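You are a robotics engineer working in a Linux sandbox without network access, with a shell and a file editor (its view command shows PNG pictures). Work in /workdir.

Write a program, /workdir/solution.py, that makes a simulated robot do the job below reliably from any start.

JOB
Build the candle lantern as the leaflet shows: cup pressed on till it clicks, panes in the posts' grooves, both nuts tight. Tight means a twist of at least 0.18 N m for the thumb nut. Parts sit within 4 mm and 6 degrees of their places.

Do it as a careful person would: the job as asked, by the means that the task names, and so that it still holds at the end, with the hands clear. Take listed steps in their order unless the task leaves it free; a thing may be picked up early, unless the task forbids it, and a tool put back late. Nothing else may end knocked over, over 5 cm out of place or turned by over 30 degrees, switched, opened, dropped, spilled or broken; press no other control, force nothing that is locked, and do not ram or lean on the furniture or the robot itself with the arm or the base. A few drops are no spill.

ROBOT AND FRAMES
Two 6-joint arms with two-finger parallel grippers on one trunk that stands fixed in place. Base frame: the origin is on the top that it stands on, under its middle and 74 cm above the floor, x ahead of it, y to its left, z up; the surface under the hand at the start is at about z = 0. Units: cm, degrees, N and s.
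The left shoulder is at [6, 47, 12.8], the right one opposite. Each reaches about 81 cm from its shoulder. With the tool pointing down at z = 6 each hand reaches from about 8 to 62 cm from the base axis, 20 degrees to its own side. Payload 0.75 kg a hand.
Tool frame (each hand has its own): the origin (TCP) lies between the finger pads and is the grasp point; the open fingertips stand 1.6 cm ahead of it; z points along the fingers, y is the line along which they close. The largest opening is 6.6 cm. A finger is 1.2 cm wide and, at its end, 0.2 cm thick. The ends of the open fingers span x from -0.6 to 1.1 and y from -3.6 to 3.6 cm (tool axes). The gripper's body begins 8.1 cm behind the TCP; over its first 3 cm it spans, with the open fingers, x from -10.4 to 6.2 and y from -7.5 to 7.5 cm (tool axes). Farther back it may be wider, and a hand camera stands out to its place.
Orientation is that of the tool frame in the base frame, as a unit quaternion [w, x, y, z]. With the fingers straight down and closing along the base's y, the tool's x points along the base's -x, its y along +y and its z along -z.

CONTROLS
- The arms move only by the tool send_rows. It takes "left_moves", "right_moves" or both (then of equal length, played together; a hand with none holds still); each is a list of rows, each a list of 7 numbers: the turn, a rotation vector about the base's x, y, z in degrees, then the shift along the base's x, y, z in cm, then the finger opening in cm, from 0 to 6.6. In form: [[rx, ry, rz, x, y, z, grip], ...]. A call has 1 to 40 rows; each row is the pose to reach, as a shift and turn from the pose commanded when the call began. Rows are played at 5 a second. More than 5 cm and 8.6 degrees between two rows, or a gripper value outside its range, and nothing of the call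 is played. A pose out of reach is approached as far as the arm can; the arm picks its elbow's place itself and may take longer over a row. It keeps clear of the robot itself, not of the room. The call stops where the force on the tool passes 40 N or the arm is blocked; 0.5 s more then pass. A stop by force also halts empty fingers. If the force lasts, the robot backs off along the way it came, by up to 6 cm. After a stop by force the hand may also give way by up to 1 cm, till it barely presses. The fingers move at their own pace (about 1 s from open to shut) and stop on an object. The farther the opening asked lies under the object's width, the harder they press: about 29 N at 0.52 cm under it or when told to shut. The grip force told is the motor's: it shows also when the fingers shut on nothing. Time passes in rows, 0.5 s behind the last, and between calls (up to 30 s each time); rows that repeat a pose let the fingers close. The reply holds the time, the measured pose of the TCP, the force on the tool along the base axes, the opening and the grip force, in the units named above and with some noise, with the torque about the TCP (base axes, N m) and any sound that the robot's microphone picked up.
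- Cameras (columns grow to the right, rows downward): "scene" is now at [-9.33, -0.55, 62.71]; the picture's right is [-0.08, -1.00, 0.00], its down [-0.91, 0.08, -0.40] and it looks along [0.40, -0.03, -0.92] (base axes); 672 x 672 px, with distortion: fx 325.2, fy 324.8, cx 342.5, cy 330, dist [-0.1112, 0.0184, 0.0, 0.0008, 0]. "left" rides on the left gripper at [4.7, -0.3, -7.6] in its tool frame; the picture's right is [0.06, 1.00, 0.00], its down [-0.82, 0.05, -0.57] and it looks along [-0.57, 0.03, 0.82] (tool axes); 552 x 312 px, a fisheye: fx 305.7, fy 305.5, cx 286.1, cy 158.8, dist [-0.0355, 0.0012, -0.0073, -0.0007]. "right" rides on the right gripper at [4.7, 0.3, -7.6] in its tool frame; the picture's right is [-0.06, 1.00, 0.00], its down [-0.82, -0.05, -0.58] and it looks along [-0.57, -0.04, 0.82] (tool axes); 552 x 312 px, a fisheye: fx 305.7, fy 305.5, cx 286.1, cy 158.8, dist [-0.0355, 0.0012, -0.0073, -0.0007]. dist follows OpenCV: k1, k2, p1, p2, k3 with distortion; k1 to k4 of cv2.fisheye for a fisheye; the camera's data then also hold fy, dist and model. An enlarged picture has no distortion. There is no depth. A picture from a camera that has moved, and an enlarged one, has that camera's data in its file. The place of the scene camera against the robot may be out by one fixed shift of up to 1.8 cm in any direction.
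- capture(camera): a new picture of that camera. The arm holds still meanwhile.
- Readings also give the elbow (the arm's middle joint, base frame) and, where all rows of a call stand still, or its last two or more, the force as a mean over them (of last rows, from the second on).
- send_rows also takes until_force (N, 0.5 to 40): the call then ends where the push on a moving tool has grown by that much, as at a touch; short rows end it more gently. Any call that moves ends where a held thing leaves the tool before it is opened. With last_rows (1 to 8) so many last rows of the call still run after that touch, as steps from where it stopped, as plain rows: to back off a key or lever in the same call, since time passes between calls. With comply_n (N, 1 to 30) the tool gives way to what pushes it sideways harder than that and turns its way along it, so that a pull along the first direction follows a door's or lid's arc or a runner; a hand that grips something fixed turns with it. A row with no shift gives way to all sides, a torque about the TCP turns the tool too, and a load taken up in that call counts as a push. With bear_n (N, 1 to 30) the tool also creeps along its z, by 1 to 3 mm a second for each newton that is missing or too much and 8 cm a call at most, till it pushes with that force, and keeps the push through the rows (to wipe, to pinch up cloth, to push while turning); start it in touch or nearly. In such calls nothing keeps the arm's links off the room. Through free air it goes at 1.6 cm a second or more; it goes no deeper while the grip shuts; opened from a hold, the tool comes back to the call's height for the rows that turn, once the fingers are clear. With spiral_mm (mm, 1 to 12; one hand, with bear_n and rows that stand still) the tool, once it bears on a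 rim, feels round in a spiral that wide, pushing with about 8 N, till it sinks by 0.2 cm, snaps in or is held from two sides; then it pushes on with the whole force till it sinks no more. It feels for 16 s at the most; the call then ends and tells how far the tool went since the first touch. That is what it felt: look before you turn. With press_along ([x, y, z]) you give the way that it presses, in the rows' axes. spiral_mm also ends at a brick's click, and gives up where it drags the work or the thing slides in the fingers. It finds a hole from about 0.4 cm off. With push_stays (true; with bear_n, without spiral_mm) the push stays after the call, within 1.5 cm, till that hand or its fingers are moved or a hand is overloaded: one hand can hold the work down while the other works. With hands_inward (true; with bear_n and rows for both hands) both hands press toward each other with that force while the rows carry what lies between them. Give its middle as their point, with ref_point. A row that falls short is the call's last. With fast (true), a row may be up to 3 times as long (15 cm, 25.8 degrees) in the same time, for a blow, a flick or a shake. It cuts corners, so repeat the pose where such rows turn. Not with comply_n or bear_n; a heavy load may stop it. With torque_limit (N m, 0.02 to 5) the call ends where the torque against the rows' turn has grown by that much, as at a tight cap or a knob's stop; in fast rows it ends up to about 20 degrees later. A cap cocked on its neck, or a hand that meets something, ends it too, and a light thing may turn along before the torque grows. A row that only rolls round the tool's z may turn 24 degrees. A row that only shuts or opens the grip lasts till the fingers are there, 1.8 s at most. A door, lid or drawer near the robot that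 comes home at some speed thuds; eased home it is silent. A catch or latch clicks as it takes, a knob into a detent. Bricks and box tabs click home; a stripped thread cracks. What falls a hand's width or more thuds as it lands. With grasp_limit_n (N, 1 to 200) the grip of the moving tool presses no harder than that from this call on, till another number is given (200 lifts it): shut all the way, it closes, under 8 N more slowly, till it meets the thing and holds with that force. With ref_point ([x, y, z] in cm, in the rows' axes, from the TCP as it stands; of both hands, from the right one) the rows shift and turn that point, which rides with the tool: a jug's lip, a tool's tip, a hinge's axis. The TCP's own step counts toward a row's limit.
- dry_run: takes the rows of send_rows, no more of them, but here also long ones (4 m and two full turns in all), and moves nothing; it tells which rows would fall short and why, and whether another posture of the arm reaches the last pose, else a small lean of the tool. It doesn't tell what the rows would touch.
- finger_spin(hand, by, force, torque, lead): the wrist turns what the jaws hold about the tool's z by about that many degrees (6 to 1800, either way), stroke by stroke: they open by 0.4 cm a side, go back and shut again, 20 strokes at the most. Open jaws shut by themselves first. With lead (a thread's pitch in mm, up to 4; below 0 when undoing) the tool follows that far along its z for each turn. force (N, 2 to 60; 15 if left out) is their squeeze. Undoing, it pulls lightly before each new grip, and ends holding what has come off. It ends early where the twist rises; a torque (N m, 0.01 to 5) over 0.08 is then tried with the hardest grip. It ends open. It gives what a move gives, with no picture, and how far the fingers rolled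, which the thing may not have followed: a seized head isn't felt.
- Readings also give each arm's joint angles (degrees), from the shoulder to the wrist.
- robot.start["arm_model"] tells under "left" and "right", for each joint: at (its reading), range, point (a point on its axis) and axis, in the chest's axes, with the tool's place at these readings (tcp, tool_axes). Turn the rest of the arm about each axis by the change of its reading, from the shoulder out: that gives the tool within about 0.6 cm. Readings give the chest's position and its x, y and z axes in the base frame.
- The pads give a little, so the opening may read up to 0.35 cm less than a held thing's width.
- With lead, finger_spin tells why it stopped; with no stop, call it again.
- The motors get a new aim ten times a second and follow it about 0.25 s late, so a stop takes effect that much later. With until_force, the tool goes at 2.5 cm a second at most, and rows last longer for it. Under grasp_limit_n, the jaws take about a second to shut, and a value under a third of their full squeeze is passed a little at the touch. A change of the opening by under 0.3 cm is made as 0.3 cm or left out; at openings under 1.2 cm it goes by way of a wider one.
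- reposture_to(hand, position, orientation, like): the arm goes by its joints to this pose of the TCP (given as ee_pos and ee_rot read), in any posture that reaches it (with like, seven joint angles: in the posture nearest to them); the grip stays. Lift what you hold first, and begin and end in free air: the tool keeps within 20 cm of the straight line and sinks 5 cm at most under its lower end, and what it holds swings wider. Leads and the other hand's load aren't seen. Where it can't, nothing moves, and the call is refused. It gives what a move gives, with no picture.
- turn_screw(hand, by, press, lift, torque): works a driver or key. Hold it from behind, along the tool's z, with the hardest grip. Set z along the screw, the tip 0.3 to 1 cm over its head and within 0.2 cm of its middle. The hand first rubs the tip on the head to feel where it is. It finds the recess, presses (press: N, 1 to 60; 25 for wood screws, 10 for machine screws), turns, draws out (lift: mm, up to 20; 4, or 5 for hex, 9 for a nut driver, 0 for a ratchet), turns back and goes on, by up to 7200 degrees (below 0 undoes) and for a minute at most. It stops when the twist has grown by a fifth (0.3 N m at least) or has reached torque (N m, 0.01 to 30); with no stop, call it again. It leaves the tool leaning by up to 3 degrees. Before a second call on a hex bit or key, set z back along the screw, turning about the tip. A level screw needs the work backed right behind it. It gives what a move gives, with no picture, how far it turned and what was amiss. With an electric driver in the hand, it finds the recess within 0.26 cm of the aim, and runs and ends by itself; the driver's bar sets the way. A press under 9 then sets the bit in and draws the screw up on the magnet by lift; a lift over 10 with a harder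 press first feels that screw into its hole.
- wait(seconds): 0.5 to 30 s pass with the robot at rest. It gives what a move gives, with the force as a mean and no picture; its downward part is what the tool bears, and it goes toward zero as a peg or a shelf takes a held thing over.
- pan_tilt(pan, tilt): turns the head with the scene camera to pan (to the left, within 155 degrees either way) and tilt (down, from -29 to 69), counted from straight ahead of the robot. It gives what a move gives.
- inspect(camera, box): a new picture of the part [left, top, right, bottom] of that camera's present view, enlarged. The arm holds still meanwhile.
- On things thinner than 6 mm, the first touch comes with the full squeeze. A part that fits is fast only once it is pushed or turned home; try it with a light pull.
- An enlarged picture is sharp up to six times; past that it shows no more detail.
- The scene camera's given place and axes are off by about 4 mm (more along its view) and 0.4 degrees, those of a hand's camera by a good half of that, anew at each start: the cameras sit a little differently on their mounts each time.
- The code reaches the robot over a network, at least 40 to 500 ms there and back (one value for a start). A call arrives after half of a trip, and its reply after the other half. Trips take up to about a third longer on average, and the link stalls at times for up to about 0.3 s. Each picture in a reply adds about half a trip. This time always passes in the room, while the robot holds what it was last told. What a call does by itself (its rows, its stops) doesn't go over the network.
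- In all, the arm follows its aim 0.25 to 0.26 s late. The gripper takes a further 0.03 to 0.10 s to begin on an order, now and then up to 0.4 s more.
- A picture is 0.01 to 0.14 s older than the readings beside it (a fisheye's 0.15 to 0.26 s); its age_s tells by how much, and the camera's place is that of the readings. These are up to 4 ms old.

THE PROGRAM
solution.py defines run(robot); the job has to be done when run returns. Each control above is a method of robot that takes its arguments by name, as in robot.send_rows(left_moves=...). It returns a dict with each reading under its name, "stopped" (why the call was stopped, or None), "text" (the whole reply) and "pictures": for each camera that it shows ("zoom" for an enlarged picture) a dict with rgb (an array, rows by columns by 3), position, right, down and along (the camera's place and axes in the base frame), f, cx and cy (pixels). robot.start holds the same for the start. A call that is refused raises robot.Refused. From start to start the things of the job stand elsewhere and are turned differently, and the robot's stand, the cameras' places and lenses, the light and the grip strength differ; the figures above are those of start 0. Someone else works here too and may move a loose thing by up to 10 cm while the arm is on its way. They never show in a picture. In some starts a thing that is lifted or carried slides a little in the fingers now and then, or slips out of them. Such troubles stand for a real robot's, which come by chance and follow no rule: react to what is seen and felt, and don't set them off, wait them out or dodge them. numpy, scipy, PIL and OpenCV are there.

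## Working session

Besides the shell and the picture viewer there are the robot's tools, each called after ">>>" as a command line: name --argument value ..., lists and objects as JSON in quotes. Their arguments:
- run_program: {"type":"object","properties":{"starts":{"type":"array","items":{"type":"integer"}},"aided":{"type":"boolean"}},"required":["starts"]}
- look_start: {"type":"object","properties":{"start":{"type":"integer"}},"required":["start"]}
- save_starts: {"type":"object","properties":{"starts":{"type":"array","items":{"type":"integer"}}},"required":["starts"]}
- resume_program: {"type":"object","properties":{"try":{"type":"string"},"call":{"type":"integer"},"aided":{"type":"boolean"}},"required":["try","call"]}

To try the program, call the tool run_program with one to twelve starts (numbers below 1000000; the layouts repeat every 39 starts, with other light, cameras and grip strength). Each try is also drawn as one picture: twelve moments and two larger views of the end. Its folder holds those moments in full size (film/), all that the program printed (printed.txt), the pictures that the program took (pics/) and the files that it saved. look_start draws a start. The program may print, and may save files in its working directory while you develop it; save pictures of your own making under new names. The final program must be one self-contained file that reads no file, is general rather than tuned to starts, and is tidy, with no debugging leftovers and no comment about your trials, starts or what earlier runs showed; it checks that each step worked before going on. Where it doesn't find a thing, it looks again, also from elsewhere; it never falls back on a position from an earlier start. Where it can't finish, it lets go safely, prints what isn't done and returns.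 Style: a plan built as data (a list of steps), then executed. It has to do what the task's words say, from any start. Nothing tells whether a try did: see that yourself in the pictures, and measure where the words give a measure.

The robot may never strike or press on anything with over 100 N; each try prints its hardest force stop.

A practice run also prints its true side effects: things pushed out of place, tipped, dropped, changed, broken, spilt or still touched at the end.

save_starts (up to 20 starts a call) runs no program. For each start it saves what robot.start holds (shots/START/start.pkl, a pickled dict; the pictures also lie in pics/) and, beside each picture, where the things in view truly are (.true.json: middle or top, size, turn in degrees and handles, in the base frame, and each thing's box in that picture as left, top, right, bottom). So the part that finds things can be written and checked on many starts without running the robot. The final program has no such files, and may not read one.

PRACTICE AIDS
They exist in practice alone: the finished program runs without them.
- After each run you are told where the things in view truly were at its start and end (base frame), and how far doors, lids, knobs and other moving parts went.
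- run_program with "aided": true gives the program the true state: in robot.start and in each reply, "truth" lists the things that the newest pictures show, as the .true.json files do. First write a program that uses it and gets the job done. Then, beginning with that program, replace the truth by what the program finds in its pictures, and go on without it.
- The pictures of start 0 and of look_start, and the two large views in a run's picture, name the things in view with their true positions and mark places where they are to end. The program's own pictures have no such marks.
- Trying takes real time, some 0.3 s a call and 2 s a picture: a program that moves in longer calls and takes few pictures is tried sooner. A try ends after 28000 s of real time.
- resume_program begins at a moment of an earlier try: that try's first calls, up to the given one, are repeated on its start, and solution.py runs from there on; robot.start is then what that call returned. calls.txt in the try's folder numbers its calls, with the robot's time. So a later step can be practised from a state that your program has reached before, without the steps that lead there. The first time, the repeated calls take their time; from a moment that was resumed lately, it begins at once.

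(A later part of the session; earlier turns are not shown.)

```bash
cd /workdir; cat src/l_build.py
```

```text
# ---------------------------------------------------------------- building

class Seat:
    """A part's place on the base or in a rack, and the heights over it at which the part has to find its way in."""

    def __init__(self, name, kind, frame, entries, guides=(), thread=0.0, rack=None):
        self.name, self.kind, self.frame, self.entries, self.rack = name, kind, frame, entries, rack
        self.thread = thread  # how far over the seat a thread may stop the part
        self.guides = guides  # other seats, each with a point of its part that leads into this one
        self.part, self.turn = None, np.eye(4)
        self.swing = None     # of a nut: the hand's heading on the base, and the roll that it has room for
        self.rise = entries[0] + 1.0

    def stretch(self, arm, sites):
        """How far an arm has to stretch over the seat, with the base at a site or at each of many."""
        height = self.kind.depth + max(self.rise, self.kind.overlap + 0.8)
        points = np.c_[apply(self.frame, self.kind.points) + height * Z, np.ones(len(self.kind.points))]
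        return arm.linkage.stretch(np.swapaxes(sites @ points.T, -1, -2)[..., :3]).min(-1)


PROBES = 0.09 * np.array([(0, 0, 0), (0, 0, 0), (0, 1, 0), (0, -1, 0), (1, 0, 0), (-1, 0, 0), (1, 1, 0), (-1, -1, 0)])
TIGHT = 0.23  # the twist, in N m and with the wrist's friction, that a tight nut resists
FIRM = 0.28   # the twist that a nut is given, if the fingers do not slip first
SHORT = 0.09  # how far over the strap a nut waits for the other
AJAR = 3.4    # the opening in which the fingers go back round a nut


def movable(thing):
    return isinstance(thing, Part) and thing.kind in SMALL and thing.parent is None


class Builder(Mover):

    def __init__(self, robot):
        super().__init__(robot)
        self.seated, self.stopped_over = [], False
        self.under_way = None, None, None  # the arm, the seat and the part

    def spare(self, kind):
        """The known parts of a kind that are not built in yet."""
        return [part for part in self.parts(kind) if part not in self.seated]

    def lift_for(self, part):
        if part.parent is self.base:
            return max(2.5, {GLASS: 18.0, CORNER_POST: 5.0}.get(part.kind, 0) - part.place[2])
        return super().lift_for(part)

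    # ------------------------------------------------------------ a site for the base

    def arms_for(self, seat, site=None):
        """The arms that reach a seat at a site and, for a part that cannot stand on the table, also its rack."""
        racked = [part for part in self.spare(seat.kind) if part.parent in self.parts(POST_RACK, PANE_RACK)]
        return [arm for arm in self.arms if (site is None or seat.stretch(arm, site) < Linkage.STRETCH)
                and all(arm.linkage.stretch(part.place + 12 * Z) < 62 for part in racked)]

    def site_costs(self, sites, seats):
        """For each site: how hard the arms must stretch, and how many parts would have to change hands."""
        costs = np.zeros(len(sites))
        for seat in seats:
            parts, options = self.spare(seat.kind), [np.full(len(sites), np.inf)]
            for arm in self.arms_for(seat):
                stretch = seat.stretch(arm, sites)
                strain = np.where((stretch > 35) & (stretch < 58.7), 0.4 * (stretch - 57.5).clip(0), np.inf)
                handed = parts and all(arm.linkage.stretch(part.place + 6 * Z) > 58 for part in parts)
                options.append(strain + bool(handed) * (3.0 if seat.kind is TOP_FRAME else 1.2))
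            costs += np.min(options, 0)
        return costs

    def reaches(self, site, seats):
        """Whether the hands have room at all these seats with the base at a site."""
        start, self.base.pose = self.base.pose, site
        loose = [part for part in self.parts() if part.kind in SMALL and part.parent is None]
        try:
            for seat in seats:
                tools = [site @ seat.frame @ flat(0, 0, turn) @ grip for grip in seat.kind.grips(0)
                         for turn in ([0] if len(seat.kind.holds) > 4 else np.arange(0, 360, seat.kind.period))]
                spaces = [self.space(arm, loose + self.rig.bodies(), opening=seat.kind.opening)
                          for arm in self.arms_for(seat, site)]
                if not any(self.grip_cost(space, seat.kind, tool, seat.rise) < np.inf for space in spaces for tool in tools):
                    return False
            return True
        finally:
            self.base.pose = start

    def sites(self, seats):
        """Sites from which the seats can be filled, those that make the least work first."""
        others = [thing for thing in self.things if thing not in self.rig.bodies() and not thing.rides_on(self.base)]
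        grid = np.mgrid[16:42:1.5, -24:24:1.0, 15:180:15].reshape(3, -1).T
        costs = self.site_costs(np.array([flat(*site) for site in grid]), seats)
        costs += (length(grid[:, :2] - self.base.place[:2]) / 100 + (19 - grid[:, 0]).clip(0) / 10
                  + np.abs(wrap(grid[:, 2] - yaw_of(self.base.pose), 180)) / 400)
        for k, thing in product(np.flatnonzero(costs < np.inf), others):
            room = gap(BASE.shape, flat(*grid[k]), thing.shape, thing.pose) if costs[k] < np.inf else FAR
            costs[k] += (FAR - room) / 20 if room > (1.4 if movable(thing) else 2.5) else 1.0 if movable(thing) else np.inf
        taken = []
        for k in np.argsort(costs)[:np.sum(costs < np.inf)]:
            if all(length((grid[k] - other) * [1, 1, 0.1]) > 2.5 for other in taken):
                taken.append(grid[k])
                yield flat(*grid[k])

    def best_carry(self, site, loose):
        """The carry to a site that needs the fewest of the loose parts cleared away: its cost, itself and those."""
        best = np.inf, None, None
        hemmed = [part for part in loose if length(part.place - site[:3, 3]) < 26
                  and not any(self.takes(arm, part, part.pose, site) for arm in self.arms)
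                  and any(self.takes(arm, part, part.pose, flat(99, 0)) for arm in self.arms)]
        for carry in Carry.options(self, site):
            blocking = list(dict.fromkeys(carry.in_the_way() + hemmed))
            cost = len(blocking) + carry.lift / 5
            if cost < best[0] and set(blocking) <= set(loose) and carry.find_holds(blocking):
                best = cost, carry, blocking
        return best

    def choose_carry(self, sites, seats):
        """Of the first few sites that the base can be carried to, the best: cost, carry and what is in its way."""
        carries, loose = [], [part for part in self.parts() if movable(part) and self.gets_at(part)]
        for count, site in enumerate(sites):
            cost, carry, blocking = self.best_carry(site, loose) if self.reaches(site, seats) else (np.inf, None, None)
            if carry:
                carries.append((cost + self.site_costs(site[None], seats)[0] + count / 20, carry, blocking))
            if len(carries) == 4 or count == 24:
                break
        return min(carries, key=lambda item: item[0], default=(np.inf, None, None))

    def place_base(self, seats):
        """Bring the base to where the hands can fill these seats from straight above, or to a stop on the way."""
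        cost, carry, blocking = self.choose_carry(self.sites(seats), seats)
        stops = sorted((flat(*stop) for stop in product((20, 24, 28, 32), (-4, 1, 6, 11), (60, 90, 120))),
                       key=lambda stop: length(offset(stop, flat(25, 3, 80)) * [1, 1, 0, 0, 0, 0.2]))
        if cost > 5 and not self.stopped_over:
            self.stopped_over = True
            cost, carry, blocking = min((cost, carry, blocking), self.choose_carry(stops, []), key=lambda item: item[0])
        if not carry:
            raise Trouble("the base cannot be brought within reach")
        log('CARRY', round(cost, 1), carry.site[:2, 3], yaw_of(carry.site).round(), round(carry.turn), carry.lift, list(carry.holds.values()), [b.name for b in blocking])
        for part in sorted(blocking, key=lambda part: -part.kind.height):
            wanted = [arm for seat in seats if seat.kind is part.kind for arm in self.arms_for(seat, carry.site)]
            nearest = min(wanted or [self.glazier()], key=lambda arm: length(part.place - arm.linkage.shoulder))
            self.shift(part, nearest, carry.poses)
        self.park()
        self.carry_base(carry)

    def make_room(self):
        """Move the tall parts that the posts would keep the hands from."""
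        posts = Body("posts", rack_shape(SOCKET + 1.1, SOCKET + 1.1, BOARD + POST + TENON), self.base.pose)
        for part in self.parts(STRAP, HOOD):
            if not part.fallen() and not self.gets_at(part, [posts]) and self.gets_at(part):
                self.shift(part, self.glazier())

    # ------------------------------------------------------------ putting a part in

    def pose_of(self, seat):
        """A seat's pose in the room, shifted and turned along with the parts that lead into it."""
        frame = seat.frame
        if seat.guides:
            drawn = np.array([apply(guide.frame @ guide.turn, point) for guide, point in seat.guides])
            found = np.array([apply(guide.part.local, point) for guide, point in seat.guides])
            turn = np.degrees(np.cross(unit(drawn[1] - drawn[0]), unit(found[1] - found[0]))[2])
            frame = moved(frame, np.r_[(found - drawn).mean(0)[:2], 0, 0, 0, turn])
        return (seat.rack or self.base).pose @ frame @ seat.turn

    def shaky(self, parts):
        """Parts of the lantern, as loose as they sit in it."""
        play = {CORNER_POST: (0.03, 1.5), TOP_FRAME: (0.04, 0.2), HOOD: (0.05, 0.5), STRAP: (0.06, 0.4), NUT: (0.03, 0)}
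        return [Loose(part, (shift, shift, 0.02), (0.1, 0.1, turn))
                for part in parts if part.kind in play for shift, turn in [play[part.kind]]]

    def work_views(self, arm, part, holder):
        deck = self.deck if self.deck.parent is holder else holder
        return [self.sight.view(arm), self.sight.view(None, outline_points([part, deck]))]

    def look_at_work(self, arm, part, slack, views=None, rack=None):
        """Fit a part, held or put in, and the lantern or a rack to pictures from the hand and from the head."""
        holder = rack or self.base
        others = [other for other in self.family(holder) if other is not part]
        views = views or self.work_views(arm, part, holder)
        for _ in range(2):
            loose = [self.in_hand(arm, slack) if part is arm.held else Loose(part, 0.15 * slack, 1.5 * slack),
                     on_table(holder, 0.15 * slack, 0.5 * slack), *self.shaky(others)]
            if self.sight.measure(arm, views, [part, *others], loose, least=0.4, rest=0.4):
                return
            self.sight.measure(None, views, others, [on_table(holder, 0.8, 3)])
        raise Trouble(f"the {part.name} or the {holder.name} is not where it should be")

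    def hardest(self, seats):
        """Of the seats that are still empty, the one that is hardest to reach."""
        return max((seat for seat in seats if seat.part is None), key=lambda seat: min(
            [seat.stretch(arm, self.base.pose) for arm in self.arms_for(seat)] or [0]))

    def take(self, way, seat):
        seat.turn = inv(self.base.pose @ seat.frame) @ way.goal
        self.under_way = way.arm, seat, way.part
        self.pick(way)

    def fetch(self, seats, stage):
        """Get a part for one of the seats into a hand that reaches that seat.

        Where no hand has a way, the base is stood elsewhere for the rest of the stage, or the part is brought nearer.
        """
        kind = seats[0].kind
        self.search(*LARGE)
        self.tidy_up()
        self.search(*LARGE, *[kind] * (not self.spare(kind)))
        self.stopped_over = False
        for _ in range(5):
            seat, parts = self.hardest(seats), self.spare(kind)
            if not parts or self.missing(BASE):
                raise Trouble(f"no {kind.name if self.base in self.things else 'base'} is to be seen")
            way = cheapest(self.way(part, self.base.pose @ seat.frame, seat.rise) for part in parts)
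            if way:
                log('WAY', seat.name, way.arm.side, round(way.cost, 1))
                return self.take(way, seat)
            rest = [seat for seat in stage if seat.part is None]
            if not self.reaches(self.base.pose, rest) and not any(part.kind is TOP_FRAME for part in self.seated):
                self.place_base(rest)
            elif self.arms_for(seat, self.base.pose) and parts[0].parent is None:
                self.shift(*min(product(parts, self.arms_for(seat, self.base.pose)),
                                key=lambda pair: pair[1].linkage.stretch(pair[0].place)))
        raise Trouble(f"there is no way to bring the {kind.name} to its seat")

    def insert(self, arm, seat):
        """Lower the held part through the seat's entries, feeling for them, until it rests."""
        rig, part = self.rig, arm.held

        def tool(height, shift=np.zeros(3)):
            return self.pose_of(seat) @ pose(shift + height * Z) @ inv(part.local)

        for _ in range(3):
            self.bring(arm, self.pose_of(seat) @ pose(seat.rise * Z))
            reached = all(arm.linkage.solve(tool(height), Linkage.STRETCH + 0.4) is not None for height in (0, seat.rise))
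            if reached and self.sunk(part) < 0.55 * part.kind.overlap:
                break
            self.grip_anew(arm)
        self.hover(arm, [tool(seat.rise + more) for more in (0.8, 0)])
        self.look_at_work(arm, part, 1.0, rack=seat.rack)
        rig.slide(arm, tool(seat.entries[0] + 0.7), 0.5)
        for entry in seat.entries:
            for probe in PROBES:
                if rig.creep(arm, tool(entry + 0.5), part.local[:3, 3], 0.4) > 0.6:
                    raise Trouble(f"the {part.name} meets something on its way in")
                self.look_at_work(arm, part, 0.4, rack=seat.rack)
                left = rig.creep(arm, tool(entry - 0.45, probe), part.local[:3, 3])
                if 0.15 <= left < 0.9 and part.kind is TOP_FRAME:
                    rig.rub(arm, tool(entry), 0.22, 3.0)
                    left = rig.creep(arm, tool(entry - 0.45), part.local[:3, 3])
                log('entry', entry, left, offset(part.pose, self.pose_of(seat)))
                if left < 0.15:
                    break
                rig.slide(arm, tool(entry + 0.7), 0.5)
            else:
                raise Trouble(f"the {part.name} does not go in")
        rig.creep(arm, tool(min(0.5 + seat.thread, entry - 0.4)), part.local[:3, 3], 0.8, 12)
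        left = rig.creep(arm, tool(-0.6), part.local[:3, 3], 0.2)
        log('seated', left - 0.6, offset(part.pose, self.pose_of(seat)))

    def click_home(self, arm):
        """Press the held part down, harder and harder, till it clicks."""
        rig, joints = self.rig, arm.joints
        for force in (8, 13, 18, 22, 26, 29, 31):
            if "snap" in rig.heard or rig.push(arm, joints, force):
                break
            log('press', force, arm.force, arm.hand.place - arm.linkage.real(joints)[:3, 3], arm.joints - joints)
        rig.ease(arm)
        if "snap" not in rig.heard:
            raise Trouble(f"the {arm.held.name} does not click")

    def install(self, seats, stage):
        """Fill one of these seats; stage are all the seats that are filled with the base at one site."""
        arm, seat, part = self.under_way
        if part not in self.parts() or part.parent not in (self.base, arm.hand):
            self.under_way = None, None, None
            self.fetch(seats, stage)
        elif not arm.held and not self.sits(seat, part):
            way = self.way(part, self.base.pose @ seat.frame, seat.rise)
            if not way:
                raise Trouble(f"there is no way to take the {part.name} out again")
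            self.take(way, seat)
        arm, seat, part = self.under_way
        if arm.held:
            self.rig.heard = ""
            self.insert(arm, seat)
            if seat.kind is CUP:
                self.click_home(arm)
                part.pose = self.pose_of(seat)
            self.release(arm, self.base)
            views = self.work_views(arm, part, self.base)
            if not self.sits(seat, part):
                places = [part.local, inv(self.base.pose) @ self.pose_of(seat) @ pose(0.65 * seat.thread * Z)]
                self.sight.likeliest(views, part, places, lambda: Loose(part, 0.15, 1.5))
            self.look_at_work(arm, part, 1.0, views)
        log('DONE', seat.name, offset(part.pose, self.pose_of(seat)))
        if not self.sits(seat, part):
            raise Trouble(f"the {part.name} does not sit right")
        seat.part, self.under_way = part, (None, None, None)
        self.seated.append(part)

    def sits(self, seat, part, screwed=False):
        miss = offset(part.pose, self.pose_of(seat))
        miss[2] -= np.clip(miss[2], 0, 0 if screwed else seat.thread)
        return length(miss[:3]) < 0.35 and length(miss[3:5] if part.kind.round else miss[3:]) < 5

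    # ------------------------------------------------------------ screwing

    def roll_room(self, arm, seat):
        """The heading, on the base, in the middle of the widest roll that the hand has at a nut; and that roll."""
        place = apply(self.base.pose @ seat.frame, 2.2 * Z)
        space, bearing = self.space(arm, [seat.part, *self.rig.bodies()], opening=AJAR), bearing_of(arm, place)
        joints = arm.linkage.solve(pose(place, hand_down(bearing)))
        if joints is not None:
            rolls = np.arange(-160, 161, 5)
            room = np.array([space.clearance(joints + roll * np.eye(6)[5]) for roll in rolls])
            for span in (80, 70, 60, 50, 40):
                least = np.lib.stride_tricks.sliding_window_view(room, span // 5 + 1).min(1)
                if least.max() > 0.2:
                    return bearing - rolls[least.argmax()] - span / 2 - yaw_of(self.base.pose), span
        raise Trouble(f"the {arm.side} hand has no room to turn the {seat.name}")

    def nut_grip(self, seat, roll=0.0, inset=0.0):
        """The tool at a nut, which lies inset along the pads from the axis of the roll."""
        heading = yaw_of(self.base.pose) + seat.swing[0]
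        return pose(seat.part.place + 2.0 * Z + inset * rot(heading * Z) @ X, hand_down(heading - roll))

    def reach_nut(self, seat):
        """Bring the open fingers round a nut; gives the arm and its roll."""
        arm = min(self.arms, key=lambda arm: seat.stretch(arm, self.base.pose))
        seat.swing = seat.swing or self.roll_room(arm, seat)
        if length(arm.hand.place - self.nut_grip(seat)[:3, 3]) > 0.7:
            self.back_off(arm)
            arm.opening = AJAR
            self.hover(arm, [NUT.clear_of(self.nut_grip(seat), 1.5)])
            self.look_at_work(arm, seat.part, 1.0)
            self.rig.slide(arm, self.nut_grip(seat))
        return arm, seat.swing[1]

    def wind_up(self, arm, seat, inset):
        """Centre the open fingers on a nut, at the start of their roll."""
        tool, arm.opening = self.nut_grip(seat, -seat.swing[1] / 2, inset), AJAR
        self.rig.slide(arm, tool, 4.0)
        self.rig.settle(arm, tool)
        self.rig.ease(arm)

    def gap_under(self, seat):
        return apply(inv(self.deck.pose), seat.part.place)[2] - FRAME - FOOT

    def run_down(self, seat):
        """Run a nut down in quick strokes till it is just short of the strap."""
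        arm, span = self.reach_nut(seat)
        stroke = [(0, 0.0), *[(span / 4, 0.0)] * 4, (0, 0.0), (0, AJAR), *[(-span / 4, AJAR)] * 4]
        advance = PITCH * span / 360
        for _ in range(12):
            strokes = min(6, round((self.gap_under(seat) - SHORT) / advance))
            log('screw', seat.name, round(self.gap_under(seat), 2), span)
            if strokes < 2:
                return
            self.wind_up(arm, seat, PAD / 3)
            for count in ((strokes + 1) // 2, strokes // 2):
                if self.rig.roll(arm, stroke * count + [(0, AJAR)] * 2):
                    raise Trouble(f"the {seat.name} does not turn freely")
            seat.part.local = shifted(seat.part.local, -strokes * advance * Z)
            self.look_at_work(arm, seat.part, 0.7)
        raise Trouble(f"the {seat.name} does not run down")

    def twist(self, arm, span, limit):
        """A stroke in steps, till the nut resists a twist of limit or slides off the pads.

        Gives the twist after each step, and whether the nut has stayed between the pads.
        """
        felt, rolled, held = [0.0], 0, True
        while rolled < span and felt[-1] < limit and held:
            step = min(10 if felt[-1] > limit - 0.06 else 20, span - rolled)
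            if self.rig.roll(arm, [(0, 0.0), (step, 0.0), (0, 0.0), (0, 0.0)]):
                raise Trouble("the fingers lose the nut")
            rolled, held = rolled + step, arm.width > NUT.width - 0.27
            felt.append(arm.moment[2])
        log('   twist', limit, rolled, np.array(felt[1:]), 'w', arm.width)
        self.rig.roll(arm, [(0, AJAR), *[(-rolled / 4, AJAR)] * 4, (0, AJAR), (0, AJAR)])
        return felt[1:], held

    def screw_home(self, seat):
        """Tighten a nut; gives whether it was tight already."""
        (arm, span), peaks = self.reach_nut(seat), []
        for stroke in range(14):
            self.wind_up(arm, seat, PAD)
            felt, held = self.twist(arm, span, FIRM if stroke else TIGHT)
            if not stroke and max(felt[:2]) >= TIGHT:
                return True
            seat.part.local = shifted(seat.part.local, -np.clip(self.gap_under(seat), 0, PITCH * span / 360) * Z)
            peaks.append(max(felt))
            if stroke % 4 == 3 or not held:
                self.look_at_work(arm, seat.part, 0.7 if held else 2.0)
            if peaks[-1] >= FIRM or sum(peak >= TIGHT for peak in peaks) == 3:
                return False
        raise Trouble(f"the {seat.name} does not get tight")

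    def tighten(self, seats):
        """Tighten the nuts by turns, as each eases the other, till one is found to be tight already."""
        for visit, seat in enumerate(seats * 4):
            if self.screw_home(seat) and visit:
                return
        raise Trouble("the nuts do not stay tight")

    # ------------------------------------------------------------ trouble, and the end

    def back_off(self, arm):
        """Draw a hand out of the work: an empty one along its fingers, a full one upward."""
        if arm.held and arm.width < arm.held.kind.width_in(arm.held.grip) * 0.5:
            self.forget(arm.held)
            arm.held.attach(None)
            arm.held = None
        if not arm.held and arm.opening < arm.width + 0.3 and arm.opening < WIDE:
            self.rig.grip([arm], min(arm.width + 1.0, WIDE))
        for _ in range(10):
            way = Z if arm.held else -arm.hand.pose[:3, 2]
            path = arm.line(shifted(arm.hand.pose, 2 * way))
            if path is None or self.space(arm).clearance(arm.joints) > 1.2:
                break
            self.rig.drive({arm: path}, 0.8)

    def look_below(self, part):
        """Look whether a part that has left the fingers has dropped back into its rack, or on into its seat."""
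        (parent, local), (_, seat, taken), lost_at = part.home, self.under_way, part.pose
        places = [(parent, parent.pose @ local)] if parent else []
        if taken is part:
            places += [(self.base, self.pose_of(seat) @ pose(height * Z)) for height in (0.65 * seat.thread, *seat.entries)]
        for part.parent, part.pose in places:
            if length((part.pose - lost_at)[:2, 3]) < 9 and self.sight.measure(
                    None, [self.sight.view(None, outline_points([part]))], [part], [Loose(part, 0.1, 1.5)]):
                self.things.append(part)
                return
        part.parent, part.pose = None, lost_at

    def put_back(self, arm):
        """Put the held part into its rack, if it has one, or else where it was taken from."""
        part, (parent, local) = arm.held, arm.held.home
        if part.rack:
            parent, local = part.rack, inv(part.rack.pose) @ Righter(self, part, arm).best_slot(part.grip)
            depth = parent.kind.height - apply(local, part.shape.cloud)[:, 2].min()
            self.insert(arm, Seat("slot", part.kind, local, [depth], rack=parent))
        else:
            self.lower(arm, local if parent is None else parent.pose @ local)
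        self.release(arm, parent)

    def stand_up(self, part):
        """Right a fallen part; a post or a pane goes back into its rack."""
        for _ in range(10):
            part.pose, way = Righter.best_way(self, part)
            log('STAND', part.name, fmt(part.pose), *((way.arm.side, round(way.cost, 1), fmt(way.goal), 'tilt', 180 - lean_of(part.pose @ way.grip).round()) if way else ()))
            if way:
                self.pick(way)
                if part.rack and lean_of(way.goal) < 5:
                    self.put_back(way.arm)
                else:
                    self.put_down(way.arm, way.goal)
            elif part.kind is GLASS:
                Raiser(self, part).go_on()
            else:
                break
            if not part.fallen():
                return
        raise Trouble(f"there is no way to stand the {part.name} up")

    def tidy_up(self):
        """Find what has been dropped or knocked over, and right it."""
        for part in self.missing():
            if part.lost and part.kind.holds:
                self.hunt(part)
        for part in sorted(filter(Part.fallen, self.parts()), key=lambda part: -apply(part.pose, part.shape.bounds[0])[2]):
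            self.stand_up(part)

    def regroup(self, afresh):
        """Draw the hands back and look round; a held part is put back to start afresh, or if it has no seat to go to."""
        for arm in self.arms:
            self.back_off(arm)
        self.park(*[arm for arm in self.arms if not arm.held])
        for part in self.missing():
            if part.home:
                self.look_below(part)
        if self.sight.table is not None:
            self.look_round()
        for arm in self.arms:
            if arm.held and (afresh or arm.held not in self.under_way):
                self.put_back(arm)

    def finish(self, seats):
        """Take the hands away, and see that each part sits where it belongs."""
        for arm in self.arms:
            self.back_off(arm)
        self.park()
        parts = self.family(self.base)
        view = self.sight.view(None, outline_points(parts))
        fit = Fit([view], parts, [on_table(self.base, 0.3, 1), *self.shaky(parts)], self.sight.screens()).search()
        log('FINISH', [(part.name, round(fit.quality(part), 2), round(fit.seen[part])) for part in parts])
        if fit.quality() < self.sight.GOOD:
            raise Trouble("the lantern does not look right")
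        for seat in seats:
            if not self.sits(seat, seat.part, screwed=True):
                raise Trouble(f"the {seat.name} does not sit right")

    def give_up(self):
        """Put what is held back where it was taken from, and take the hands away."""
        self.regroup(True)
        self.park()
```

```bash
cd /workdir; cat src/l_fallen.py src/l_flat.py src/m_plan.py; cat head.txt
```

```text
# ---------------------------------------------------------------- righting a fallen part

class Righter:
    """A fallen part is gripped aslant and put down slanting the other way: upright, or first on its side elsewhere."""

    def __init__(self, shop, part, arm):
        self.shop, self.part, self.arm, self.kind = shop, part, arm, part.kind
        self.space = shop.space(arm, [part, *shop.rig.bodies()], opening=part.kind.opening)

    @cached_property
    def spots(self):
        return list(islice(self.shop.free_spots(self.part, self.arm), 0, 240, 20))

    @classmethod
    def best_way(cls, shop, part):
        """The part's pose, with the end up that is to be its top, and the best way to right it or None."""
        sides = sorted((lean for lean in part.kind.leans if 0 < lean < 180), key=lambda lean: abs(lean - lean_of(part.pose)))
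        righters, best = [cls(shop, part, arm) for arm in shop.arms], (6.0, part.pose, None)
        for leans in ([0], *[[side, 0] for side in sides[:1]]):
            for righter, flip in product(righters, part.kind.flips):
                way = cheapest(islice(righter.ways(part.pose @ flip, leans), 40 // len(leans)**2))
                if way and (way.cost + 6 * (len(leans) - 1) < best[0] or not best[2]):
                    best = way.cost + 6 * (len(leans) - 1), part.pose @ flip, way
            if best[0] < 6:
                break
        return best[1:]

    def cost(self, tool):
        return self.shop.grip_cost(self.space, self.kind, tool, 3.5) if tool[2, 2] < -0.4 else np.inf

    def grips(self, frame, lean):
        """The grips on the part at a pose that suit a turn to a lean, each with its cost, the cheapest first."""
        tilts = [side * ((lean_of(frame) + lean) / 2 + more) for more in (0, 12, -12) for side in (1, -1)]
        tools = [frame @ grip for tilt in tilts for grip in self.kind.grips(tilt, lying=True)]
        level = min(abs(tool[2, 1]) for tool in tools) + 0.05
        tools = [shifted(tool, rise * Z) for tool in tools if abs(tool[2, 1]) < level for rise in (0, 0.35, 0.7)]
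        usual = apply(frame, self.kind.points[0])
        grips = [(self.cost(tool) + 1 + tool[2, 2] + min(1, length(apply(tool, self.kind.point) - usual) / 2),
                  inv(frame) @ tool) for tool in tools]
        return sorted((item for item in grips if item[0] < np.inf), key=lambda item: item[0])

    def goals(self, grip, lean):
        """Poses of the part at a lean: on the table, or in the empty slots of its rack."""
        rack = self.part.rack
        if rack and not lean:
            filled = [other.local for other in self.shop.parts() if other.parent is rack]
            return [rack.pose @ slot @ flat(0, 0, turn) for _, slot in rack.kind.stock
                    if all(length((slot - other)[:2, 3]) > 2 for other in filled)
                    for turn in range(0, 360, 180 if self.kind is GLASS else 90)]
        axes = min((rot(side * lean * grip[:3, 1]) for side in (1, -1)), key=lambda axes: axes[2] @ grip[:3, 2])
        goals = (flat(*spot[:2, 3], yaw) @ self.kind.resting(axes) for spot in self.spots for yaw in range(0, 360, 45))
        return (goal for goal in goals if self.space.distance(self.kind.shape, goal) > 2)

    def best_slot(self, grip):
        return min(self.goals(grip, 0), key=lambda goal: self.cost(goal @ grip))

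    def ways(self, frame, leans):
        """Ways to take the part from a pose to the first of some leans, from where it can go on to the others."""
        for taking, grip in self.grips(frame, leans[0]):
            for goal in self.goals(grip, leans[0]):
                cost = taking + self.cost(goal @ grip)
                if cost < np.inf and (not leans[1:] or any(
                        way.cost < 6 for flip in self.kind.flips for way in islice(self.ways(goal @ flip, leans[1:]), 4))):
                    yield Way(cost, self.part, self.arm, grip, goal)


# ---------------------------------------------------------------- raising a pane that lies flat

PLATE = Shape().box(PANE / 2, 4.15, 0, 0.32)  # a pane that lies along x
ON_PLATE = pose((-PANE / 2, 0, 0.16), np.c_[Y, Z, X])
TIPS = np.array([0.35, 0, 1.6])               # between the fingertips, in the tool's frame
SPREAD = 4.4                                  # the opening in which the fingertips drag or push a pane
ANGLES = (0, 0, 0, 0, 0.7, 1.6, 3.2, 5.5, 9, 15, 21, 27, 33, 28, 38, 32, 44)  # of a pane as its edge is lifted


def fingertips(place, heading, tilt=0.0):
    return pose(place, hand_down(heading, tilt)) @ pose(-TIPS)


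def plate_of(part):
    """Where a pane that lies down is, seen from above."""
    along = part.pose[:3, 2]
    return flat(*apply(part.pose, PANE / 2 * Z)[:2], np.degrees(np.arctan2(along[1], along[0])))


class Raiser:
    """A pane is too wide to be gripped where it lies, so it is dragged to its rack and tipped up against that."""

    def __init__(self, shop, part):
        self.shop, self.part, self.arm, self.rig = shop, part, shop.glazier(), shop.rig
        self.without = [part, *shop.rig.bodies()]

    def room(self, plate, props=()):
        """How near the pane comes, at a pose, to the table's edge or to anything but its props."""
        things = [thing for thing in self.shop.things if thing not in (*self.without, *props)]
        return min([gap(PLATE, plate, thing.shape, thing.pose) for thing in things]
                   + [FAR * self.shop.sight.over_table(plate[:3, 3], 8)])

    def best_track(self, tracks):
        """Of some lists of poses for the tool, the first along which the hand has room; or None."""
        space = self.shop.space(self.arm, self.without, opening=SPREAD)
        for tools in tracks:
            tools = [shifted(tools[0], 2.5 * Z), *tools]
            postures = [space.linkage.solve(tool) for tool in tools]
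            if (all(joints is not None for joints in postures) and np.abs(np.diff(postures, axis=0)).max() < 30
                    and all(space.clearance(joints, table=False) > 0.7 for joints in postures)):
                return tools[1:]
        return None

    def checked(self, plates, holds, force, props=()):
        """A move of the pane through poses, as its end, the tool's poses and the force down; None if there is no room."""
        least = min(self.room(plates[0], props) - 0.05, 0.7)
        tools = all(self.room(plate, props) > least for plate in plates[::-1]) and self.best_track(holds)
        return (plates[-1], tools, force) if tools else None

    def drag(self, start, shift, point=0.32 * Z, props=()):
        """The fingertips press on a point of the pane; that shifts it, but does not turn it."""
        plates = straight(start, shifted(start, shift), 1.0)
        return self.checked(plates, ([plate @ fingertips(point, heading, tilt) for plate in plates]
                                     for tilt in (0, 20, -20) for heading in range(0, 360, 45)), 9.0, props)

    def pull_clear(self, props):
        """The shortest drag that takes the pane off what it leans on, and not uphill."""
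        start, up = plate_of(self.part), self.part.pose[:3, 1] * np.sign(self.part.pose[2, 1])
        downhill = 12 * (up[2] * up - Z)
        point = apply(self.part.pose, PANE / 2 * Z) + 0.16 * up + downhill / max(1, length(downhill) / 2.5)
        for spare, span, way in product((0.8, -FAR), (2.5, 4, 6, 8, 10, 13), ring(1, 0, sides=12)):
            if way @ up > -0.02 and self.room(shifted(start, span * way)) > spare:
                move = self.drag(start, span * way, apply(inv(start), point), props)
                if move:
                    return move
        raise Trouble("there is no room to pull the pane clear")

    def swing(self, start, end, turn):
        """The fingertips push a long edge near one end; that turns the pane about a point beyond its other end."""
        side = end * np.sign(turn)
        plates = [start @ flat(-12.5 * end, 0, angle) @ flat(12.5 * end, 0) for angle in np.linspace(0, turn, 12)]
        track = [start @ flat(0, -1.3 * side), *plates]
        return self.checked(plates, ([plate @ fingertips((3.4 * end, -4.7 * side, 0), heading) for plate in track]
                                     for heading in (90, -90)), 0.0)

    def arc(self, wall):
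        """The tool's poses as one fingertip pushes the pane to a wall, lifts it, and gets under it to a grip."""
        def track(tilt, side):
            axes, finger = rot(-tilt * Y) @ hand_down(90 * side), TIPS + side * SPREAD / 2 * Y
            places = [(-PANE - spare, 0, 0.06) for spare in (2.7, 1.8, 0.9, 0.2)]
            places += [rot(angle * Y) @ (-PANE, 0, 0.06) - 0.25 * np.sin(np.radians(angle)) * X for angle in ANGLES]
            places += [rot(angle * Y) @ (1.4 - PANE, 0, 0) for angle in np.linspace(20, 79 - tilt, 6)]
            foot = wall @ pose((-0.16, 0, 0), axes @ hand_down(0).T)
            return [wall @ pose(place, axes) @ pose(-finger) for place in places] + [foot @ GLASS.grips(0)[0]]

        return self.best_track(track(tilt, side) for tilt in (17, 27) for side in (1, -1))

    def walls(self):
        """Poses at the foot of the rack's sides, with x into it, at which the pane can be tipped up."""
        rack = self.shop.pane_rack
        sides = [flat(0, 0, turn) @ flat(-5.2, along) for turn in (0, 180) for along in (0, -5.5, 5.5)]
        walls = [rack.pose @ side for side in sides + [flat(0, 0, turn) @ flat(-10.0, 0) for turn in (90, 270)]]
        return [wall for wall in walls if self.room(wall @ flat(-PANE / 2 - 1.2, 0)) > 0.8 and self.arc(wall)]

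    def route(self):
        """The fewest moves that bring the pane square in front of a wall, and that wall; or None."""
        walls, start = self.walls(), plate_of(self.part)
        queue, seen = [(start, [])], set()
        for plate, moves in islice(queue, 400 * bool(walls)):
            turns = [wrap(yaw_of(wall) - yaw_of(plate), 180) for wall in walls]
            for wall in sorted((wall for wall, turn in zip(walls, turns) if abs(turn) < 10),
                               key=lambda wall: length((wall - plate)[:2, 3])):
                shift = apply(wall, (-PANE / 2 - 1.3, 0, 0)) - plate[:3, 3]
                last = [self.drag(plate, shift)] if length(shift) > 0.7 else []
                if all(last):
                    return moves + last, wall
            options = [self.swing(plate, end, turn) for end in (1, -1)
                       for turn in {round(np.clip(turn, -45, 45)) for turn in turns if abs(turn) >= 10}]
            options += [self.drag(plate, span * rot(heading * Z) @ X) for span in (3.5, 8) for heading in range(0, 360, 45)
                        if (tuple(np.rint((plate[:2, 3] + span * rot(heading * Z)[:2, 0]) / 2.5)), round(yaw_of(plate))) not in seen]
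            for move in filter(None, options):
                key = tuple(np.rint(move[0][:2, 3] / 2.5)), round(yaw_of(move[0]))
                if key not in seen:
                    seen.add(key)
                    queue.append((move[0], moves + [move]))
        return None

    def clear_route(self):
        """A route, with the small parts moved out of it where it cannot go round them."""
        shop, found = self.shop, self.route()
        if not found:
            loose = [part for part in shop.parts() if movable(part)]
            self.without += loose
            found = self.route()
            if not found:
                raise Trouble("there is no room to raise the pane")
            stops = [plate_of(self.part), *[move[0] for move in found[0]], found[1] @ flat(-PANE / 2, 0)]
            plates = [plate for leg in pairwise(stops) for plate in straight(*leg, 3.0)]
            for part in loose:
                if min(gap(BASE.shape.block_around, plate, part.shape, part.pose) for plate in plates) < 0.5:
                    shop.shift(part, self.arm, [*plates, shop.base.pose])
            del self.without[-len(loose):]
        return found

    def touch(self, tool):
        """Bring the fingertips down at a pose till they touch; gives how much higher that is."""
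        self.arm.opening = SPREAD
        self.shop.hover(self.arm, [shifted(tool, rise * Z) for rise in (4, 2.5)])
        self.rig.slide(self.arm, shifted(tool, 1.0 * Z))
        self.rig.settle(self.arm, shifted(tool, 0.8 * Z), TIPS, 0.2)
        return self.rig.creep(self.arm, shifted(tool, -0.9 * Z), TIPS) - 0.9

    def lift_off(self):
        self.rig.slide(self.arm, shifted(self.arm.hand.pose, 3 * Z))

    def skim(self, tools):
        """Lead the fingertips through poses just over the table; gives how much higher than thought that is."""
        rise, bands = self.touch(tools[0]), self.arm.play.bands
        for tool in tools:
            self.rig.slide(self.arm, shifted(tool, (rise + 0.15) * Z))
            self.arm.play.bands = bands
            log('   skim', offset(shifted(tool, (rise + 0.15) * Z), self.arm.hand.pose), self.arm.force)
        return rise

    def make(self, end, tools, force):
        if force:
            rise = self.touch(tools[0]) + 0.05
            pull = 0.12 * unit((tools[-1] - tools[0])[:3, 3]) - Z
            for tool in (tools[0], tools[-1]):
                self.rig.bear(self.arm, shifted(tool, rise * Z), force * pull, 1.0)
        else:
            rise = self.skim(tools)
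        log('MOVE', force, rise, offset(tools[-1], self.arm.hand.pose), self.arm.force)
        self.lift_off()
        self.part.pose = end @ ON_PLATE

    def lift_edge(self, wall, tools, rise):
        """Press one fingertip low on the pane's edge and lift that by friction, till the finger slips under it."""
        arm, aside, ahead, force = self.arm, np.zeros(3), 0.0, 1.0
        tip = TIPS - np.sign(tools[0][2, 1]) * SPREAD / 2 * Y
        for tool, angle in zip(tools, ANGLES):
            inward = wall[:3, :3] @ rot(angle * Y) @ X
            force += angle == 0 and arm.squeeze < 5
            tool, aside = shifted(tool, rise * Z + ahead * inward), aside - (aside @ inward) * inward
            self.rig.bear(arm, shifted(tool, aside), force * inward - 0.7 * (angle < 2) * Z, 0.06 + angle / 70)
            miss = apply(tool, tip) - apply(arm.hand.pose, tip)
            log('ARC', angle, miss, 'radial %.2f ahead %.2f' % (miss @ inward, ahead), aside, force, arm.force, arm.squeeze)
            if miss @ inward < -0.5 and angle:
                return
            aside, ahead = aside + 0.4 * miss, ahead + min(0.07 - miss @ inward, 0.2)
        raise Trouble("the finger does not get under the pane")

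    def tip_up(self, wall):
        """Tip the pane up against a wall, and grip it."""
        tools = self.arc(wall)
        self.lift_edge(wall, tools[4:], self.skim(tools[:4]) + 0.03)
        height = self.arm.hand.place[2]
        for tool in tools[4 + len(ANGLES):-1]:
            if tool[2, 3] > height:
                self.rig.slide(self.arm, tool)
        self.rig.slide(self.arm, tools[-1], 0.8)
        grip = GLASS.grips(0)[0]
        self.part.pose = tools[-1] @ inv(grip)
        self.shop.close_on(self.arm, self.part, grip)

    def go_on(self):
        """Make the next move; the last one ends with the pane in its rack."""
        shop, part, plate = self.shop, self.part, plate_of(self.part)
        props = [thing for thing in shop.things if thing not in self.without and gap(PLATE, plate, thing.shape, thing.pose) < 0.2]
        if props and apply(part.pose, PANE / 2 * Z)[2] > 0.55:
            self.make(*self.pull_clear(props))
            shop.forget(part)
            shop.park()
            shop.look_round()
            shop.hunt(part)
            if part not in shop.things:
                raise Trouble("the pane is not to be seen")
            return
        part.pose, part.askew = plate @ ON_PLATE, False
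        shop.spot(shop.peer(plate[:3, 3], 20)[0], part, 0.8)
        moves, wall = self.clear_route()
        log('RAISE', fmt(plate_of(part)), [(fmt(m[0]), m[2]) for m in moves], fmt(wall))
        if moves:
            self.make(*moves[0])
        else:
            self.tip_up(wall)
            shop.put_back(self.arm)


# ---------------------------------------------------------------- the plan

def make_plan():
    """The steps, each a name, a method of the builder and its arguments, in the leaflet's order."""
    top, deck = BOARD + POST, BOARD + POST + FRAME
    cup = Seat("cup", CUP, flat(0, 0, 0, BOARD), [0.7])
    candle = Seat("candle", CANDLE, flat(0, 0, 0, BOARD + 1.4), [2.0])
    posts = [Seat(f"post {k + 1}", CORNER_POST, flat(a * SOCKET, b * SOCKET, 180 + 90 * k, BOARD), [TENON])
             for k, (a, b) in enumerate(CORNERS)]
    panes = [Seat(f"pane {k + 1}", GLASS, flat(0, 0, 90 * k) @ flat(0, SOCKET, 0, BOARD), [POST + TENON, POST],
                  [(posts[k], (0.7, 0, POST)), (posts[(k + 1) % 4], (0, 0.7, POST))]) for k in range(4)]
    frame = Seat("top frame", TOP_FRAME, flat(0, 0, 0, top), [ROD_TOP - top, TENON])
    hood = Seat("hood", HOOD, flat(0, 0, 0, deck - 0.8), [0.8], [(frame, 3 * X), (frame, -3 * X)])
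    strap = Seat("strap", STRAP, flat(0, 0, 0, deck), [ROD_TOP - deck])
    nuts = [Seat(f"nut {k + 1}", NUT, flat(x, 0, 0, deck + FOOT), [ROD_TOP - deck - FOOT], thread=1.0)
            for k, x in enumerate((ROD, -ROD))]
    lower, upper = [cup, candle, *posts], [*panes, frame, hood, strap, *nuts]
    return [
        ("clear the view", Builder.wake),
        ("find the parts", Builder.survey),
        ("learn the arms' errors", Builder.calibrate),
        ("find the hidden parts", Builder.search),
        ("press the cup on", Builder.install, [cup], lower),
        ("put the candle in", Builder.install, [candle], lower),
        ("make room round the base", Builder.make_room),
        *[(f"put post {k + 1} in", Builder.install, posts, lower) for k in range(4)],
        *[(f"slide pane {k + 1} in", Builder.install, panes, upper) for k in range(4)],
        ("put the top frame on", Builder.install, [frame], upper),
        ("put the hood in", Builder.install, [hood], upper),
        ("put the strap on", Builder.install, [strap], upper),
        *[(f"set nut {k + 1} on its rod", Builder.install, nuts, upper) for k in range(2)],
        # A nut tightened alone would lever the frame off the posts, so both are run down first.
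        *[(f"run nut {k + 1} down", Builder.run_down, nuts[k]) for k in range(2)],
        ("tighten the nuts", Builder.tighten, nuts[::-1]),
        ("check the lantern", Builder.finish, lower + upper),
    ]


def carry_out(builder, step, tries=10):
    """Do a step, regrouping after each trouble; gives whether it is done."""
    name, action, *arguments = step
    for attempt in range(tries):
        try:
            if attempt:
                builder.regroup(afresh=attempt % 3 == 0)
            action(builder, *arguments)
            return True
        except (Trouble, builder.rig.robot.Refused) as trouble:
            print(f"{name}: {trouble}")
    return False


def run(robot):
    builder, plan = Builder(robot), make_plan()
    for number, step in enumerate(plan):
        if not carry_out(builder, step):
            carry_out(builder, ("let go", Builder.give_up), 2)
            print("not done:", "; ".join(name for name, *_ in plan[number:]))
            return
    print("the lantern is built")
"""Builds the candle lantern: cup, candle, posts, panes, top frame, hood, strap and nuts, in the leaflet's order.

The shapes of the parts are fitted to the edges in the pictures. That tells where the parts are, how a held part
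lies in the fingers, and how far the soft arms truly are from their readings. The plan is at the end of the file.
"""
```

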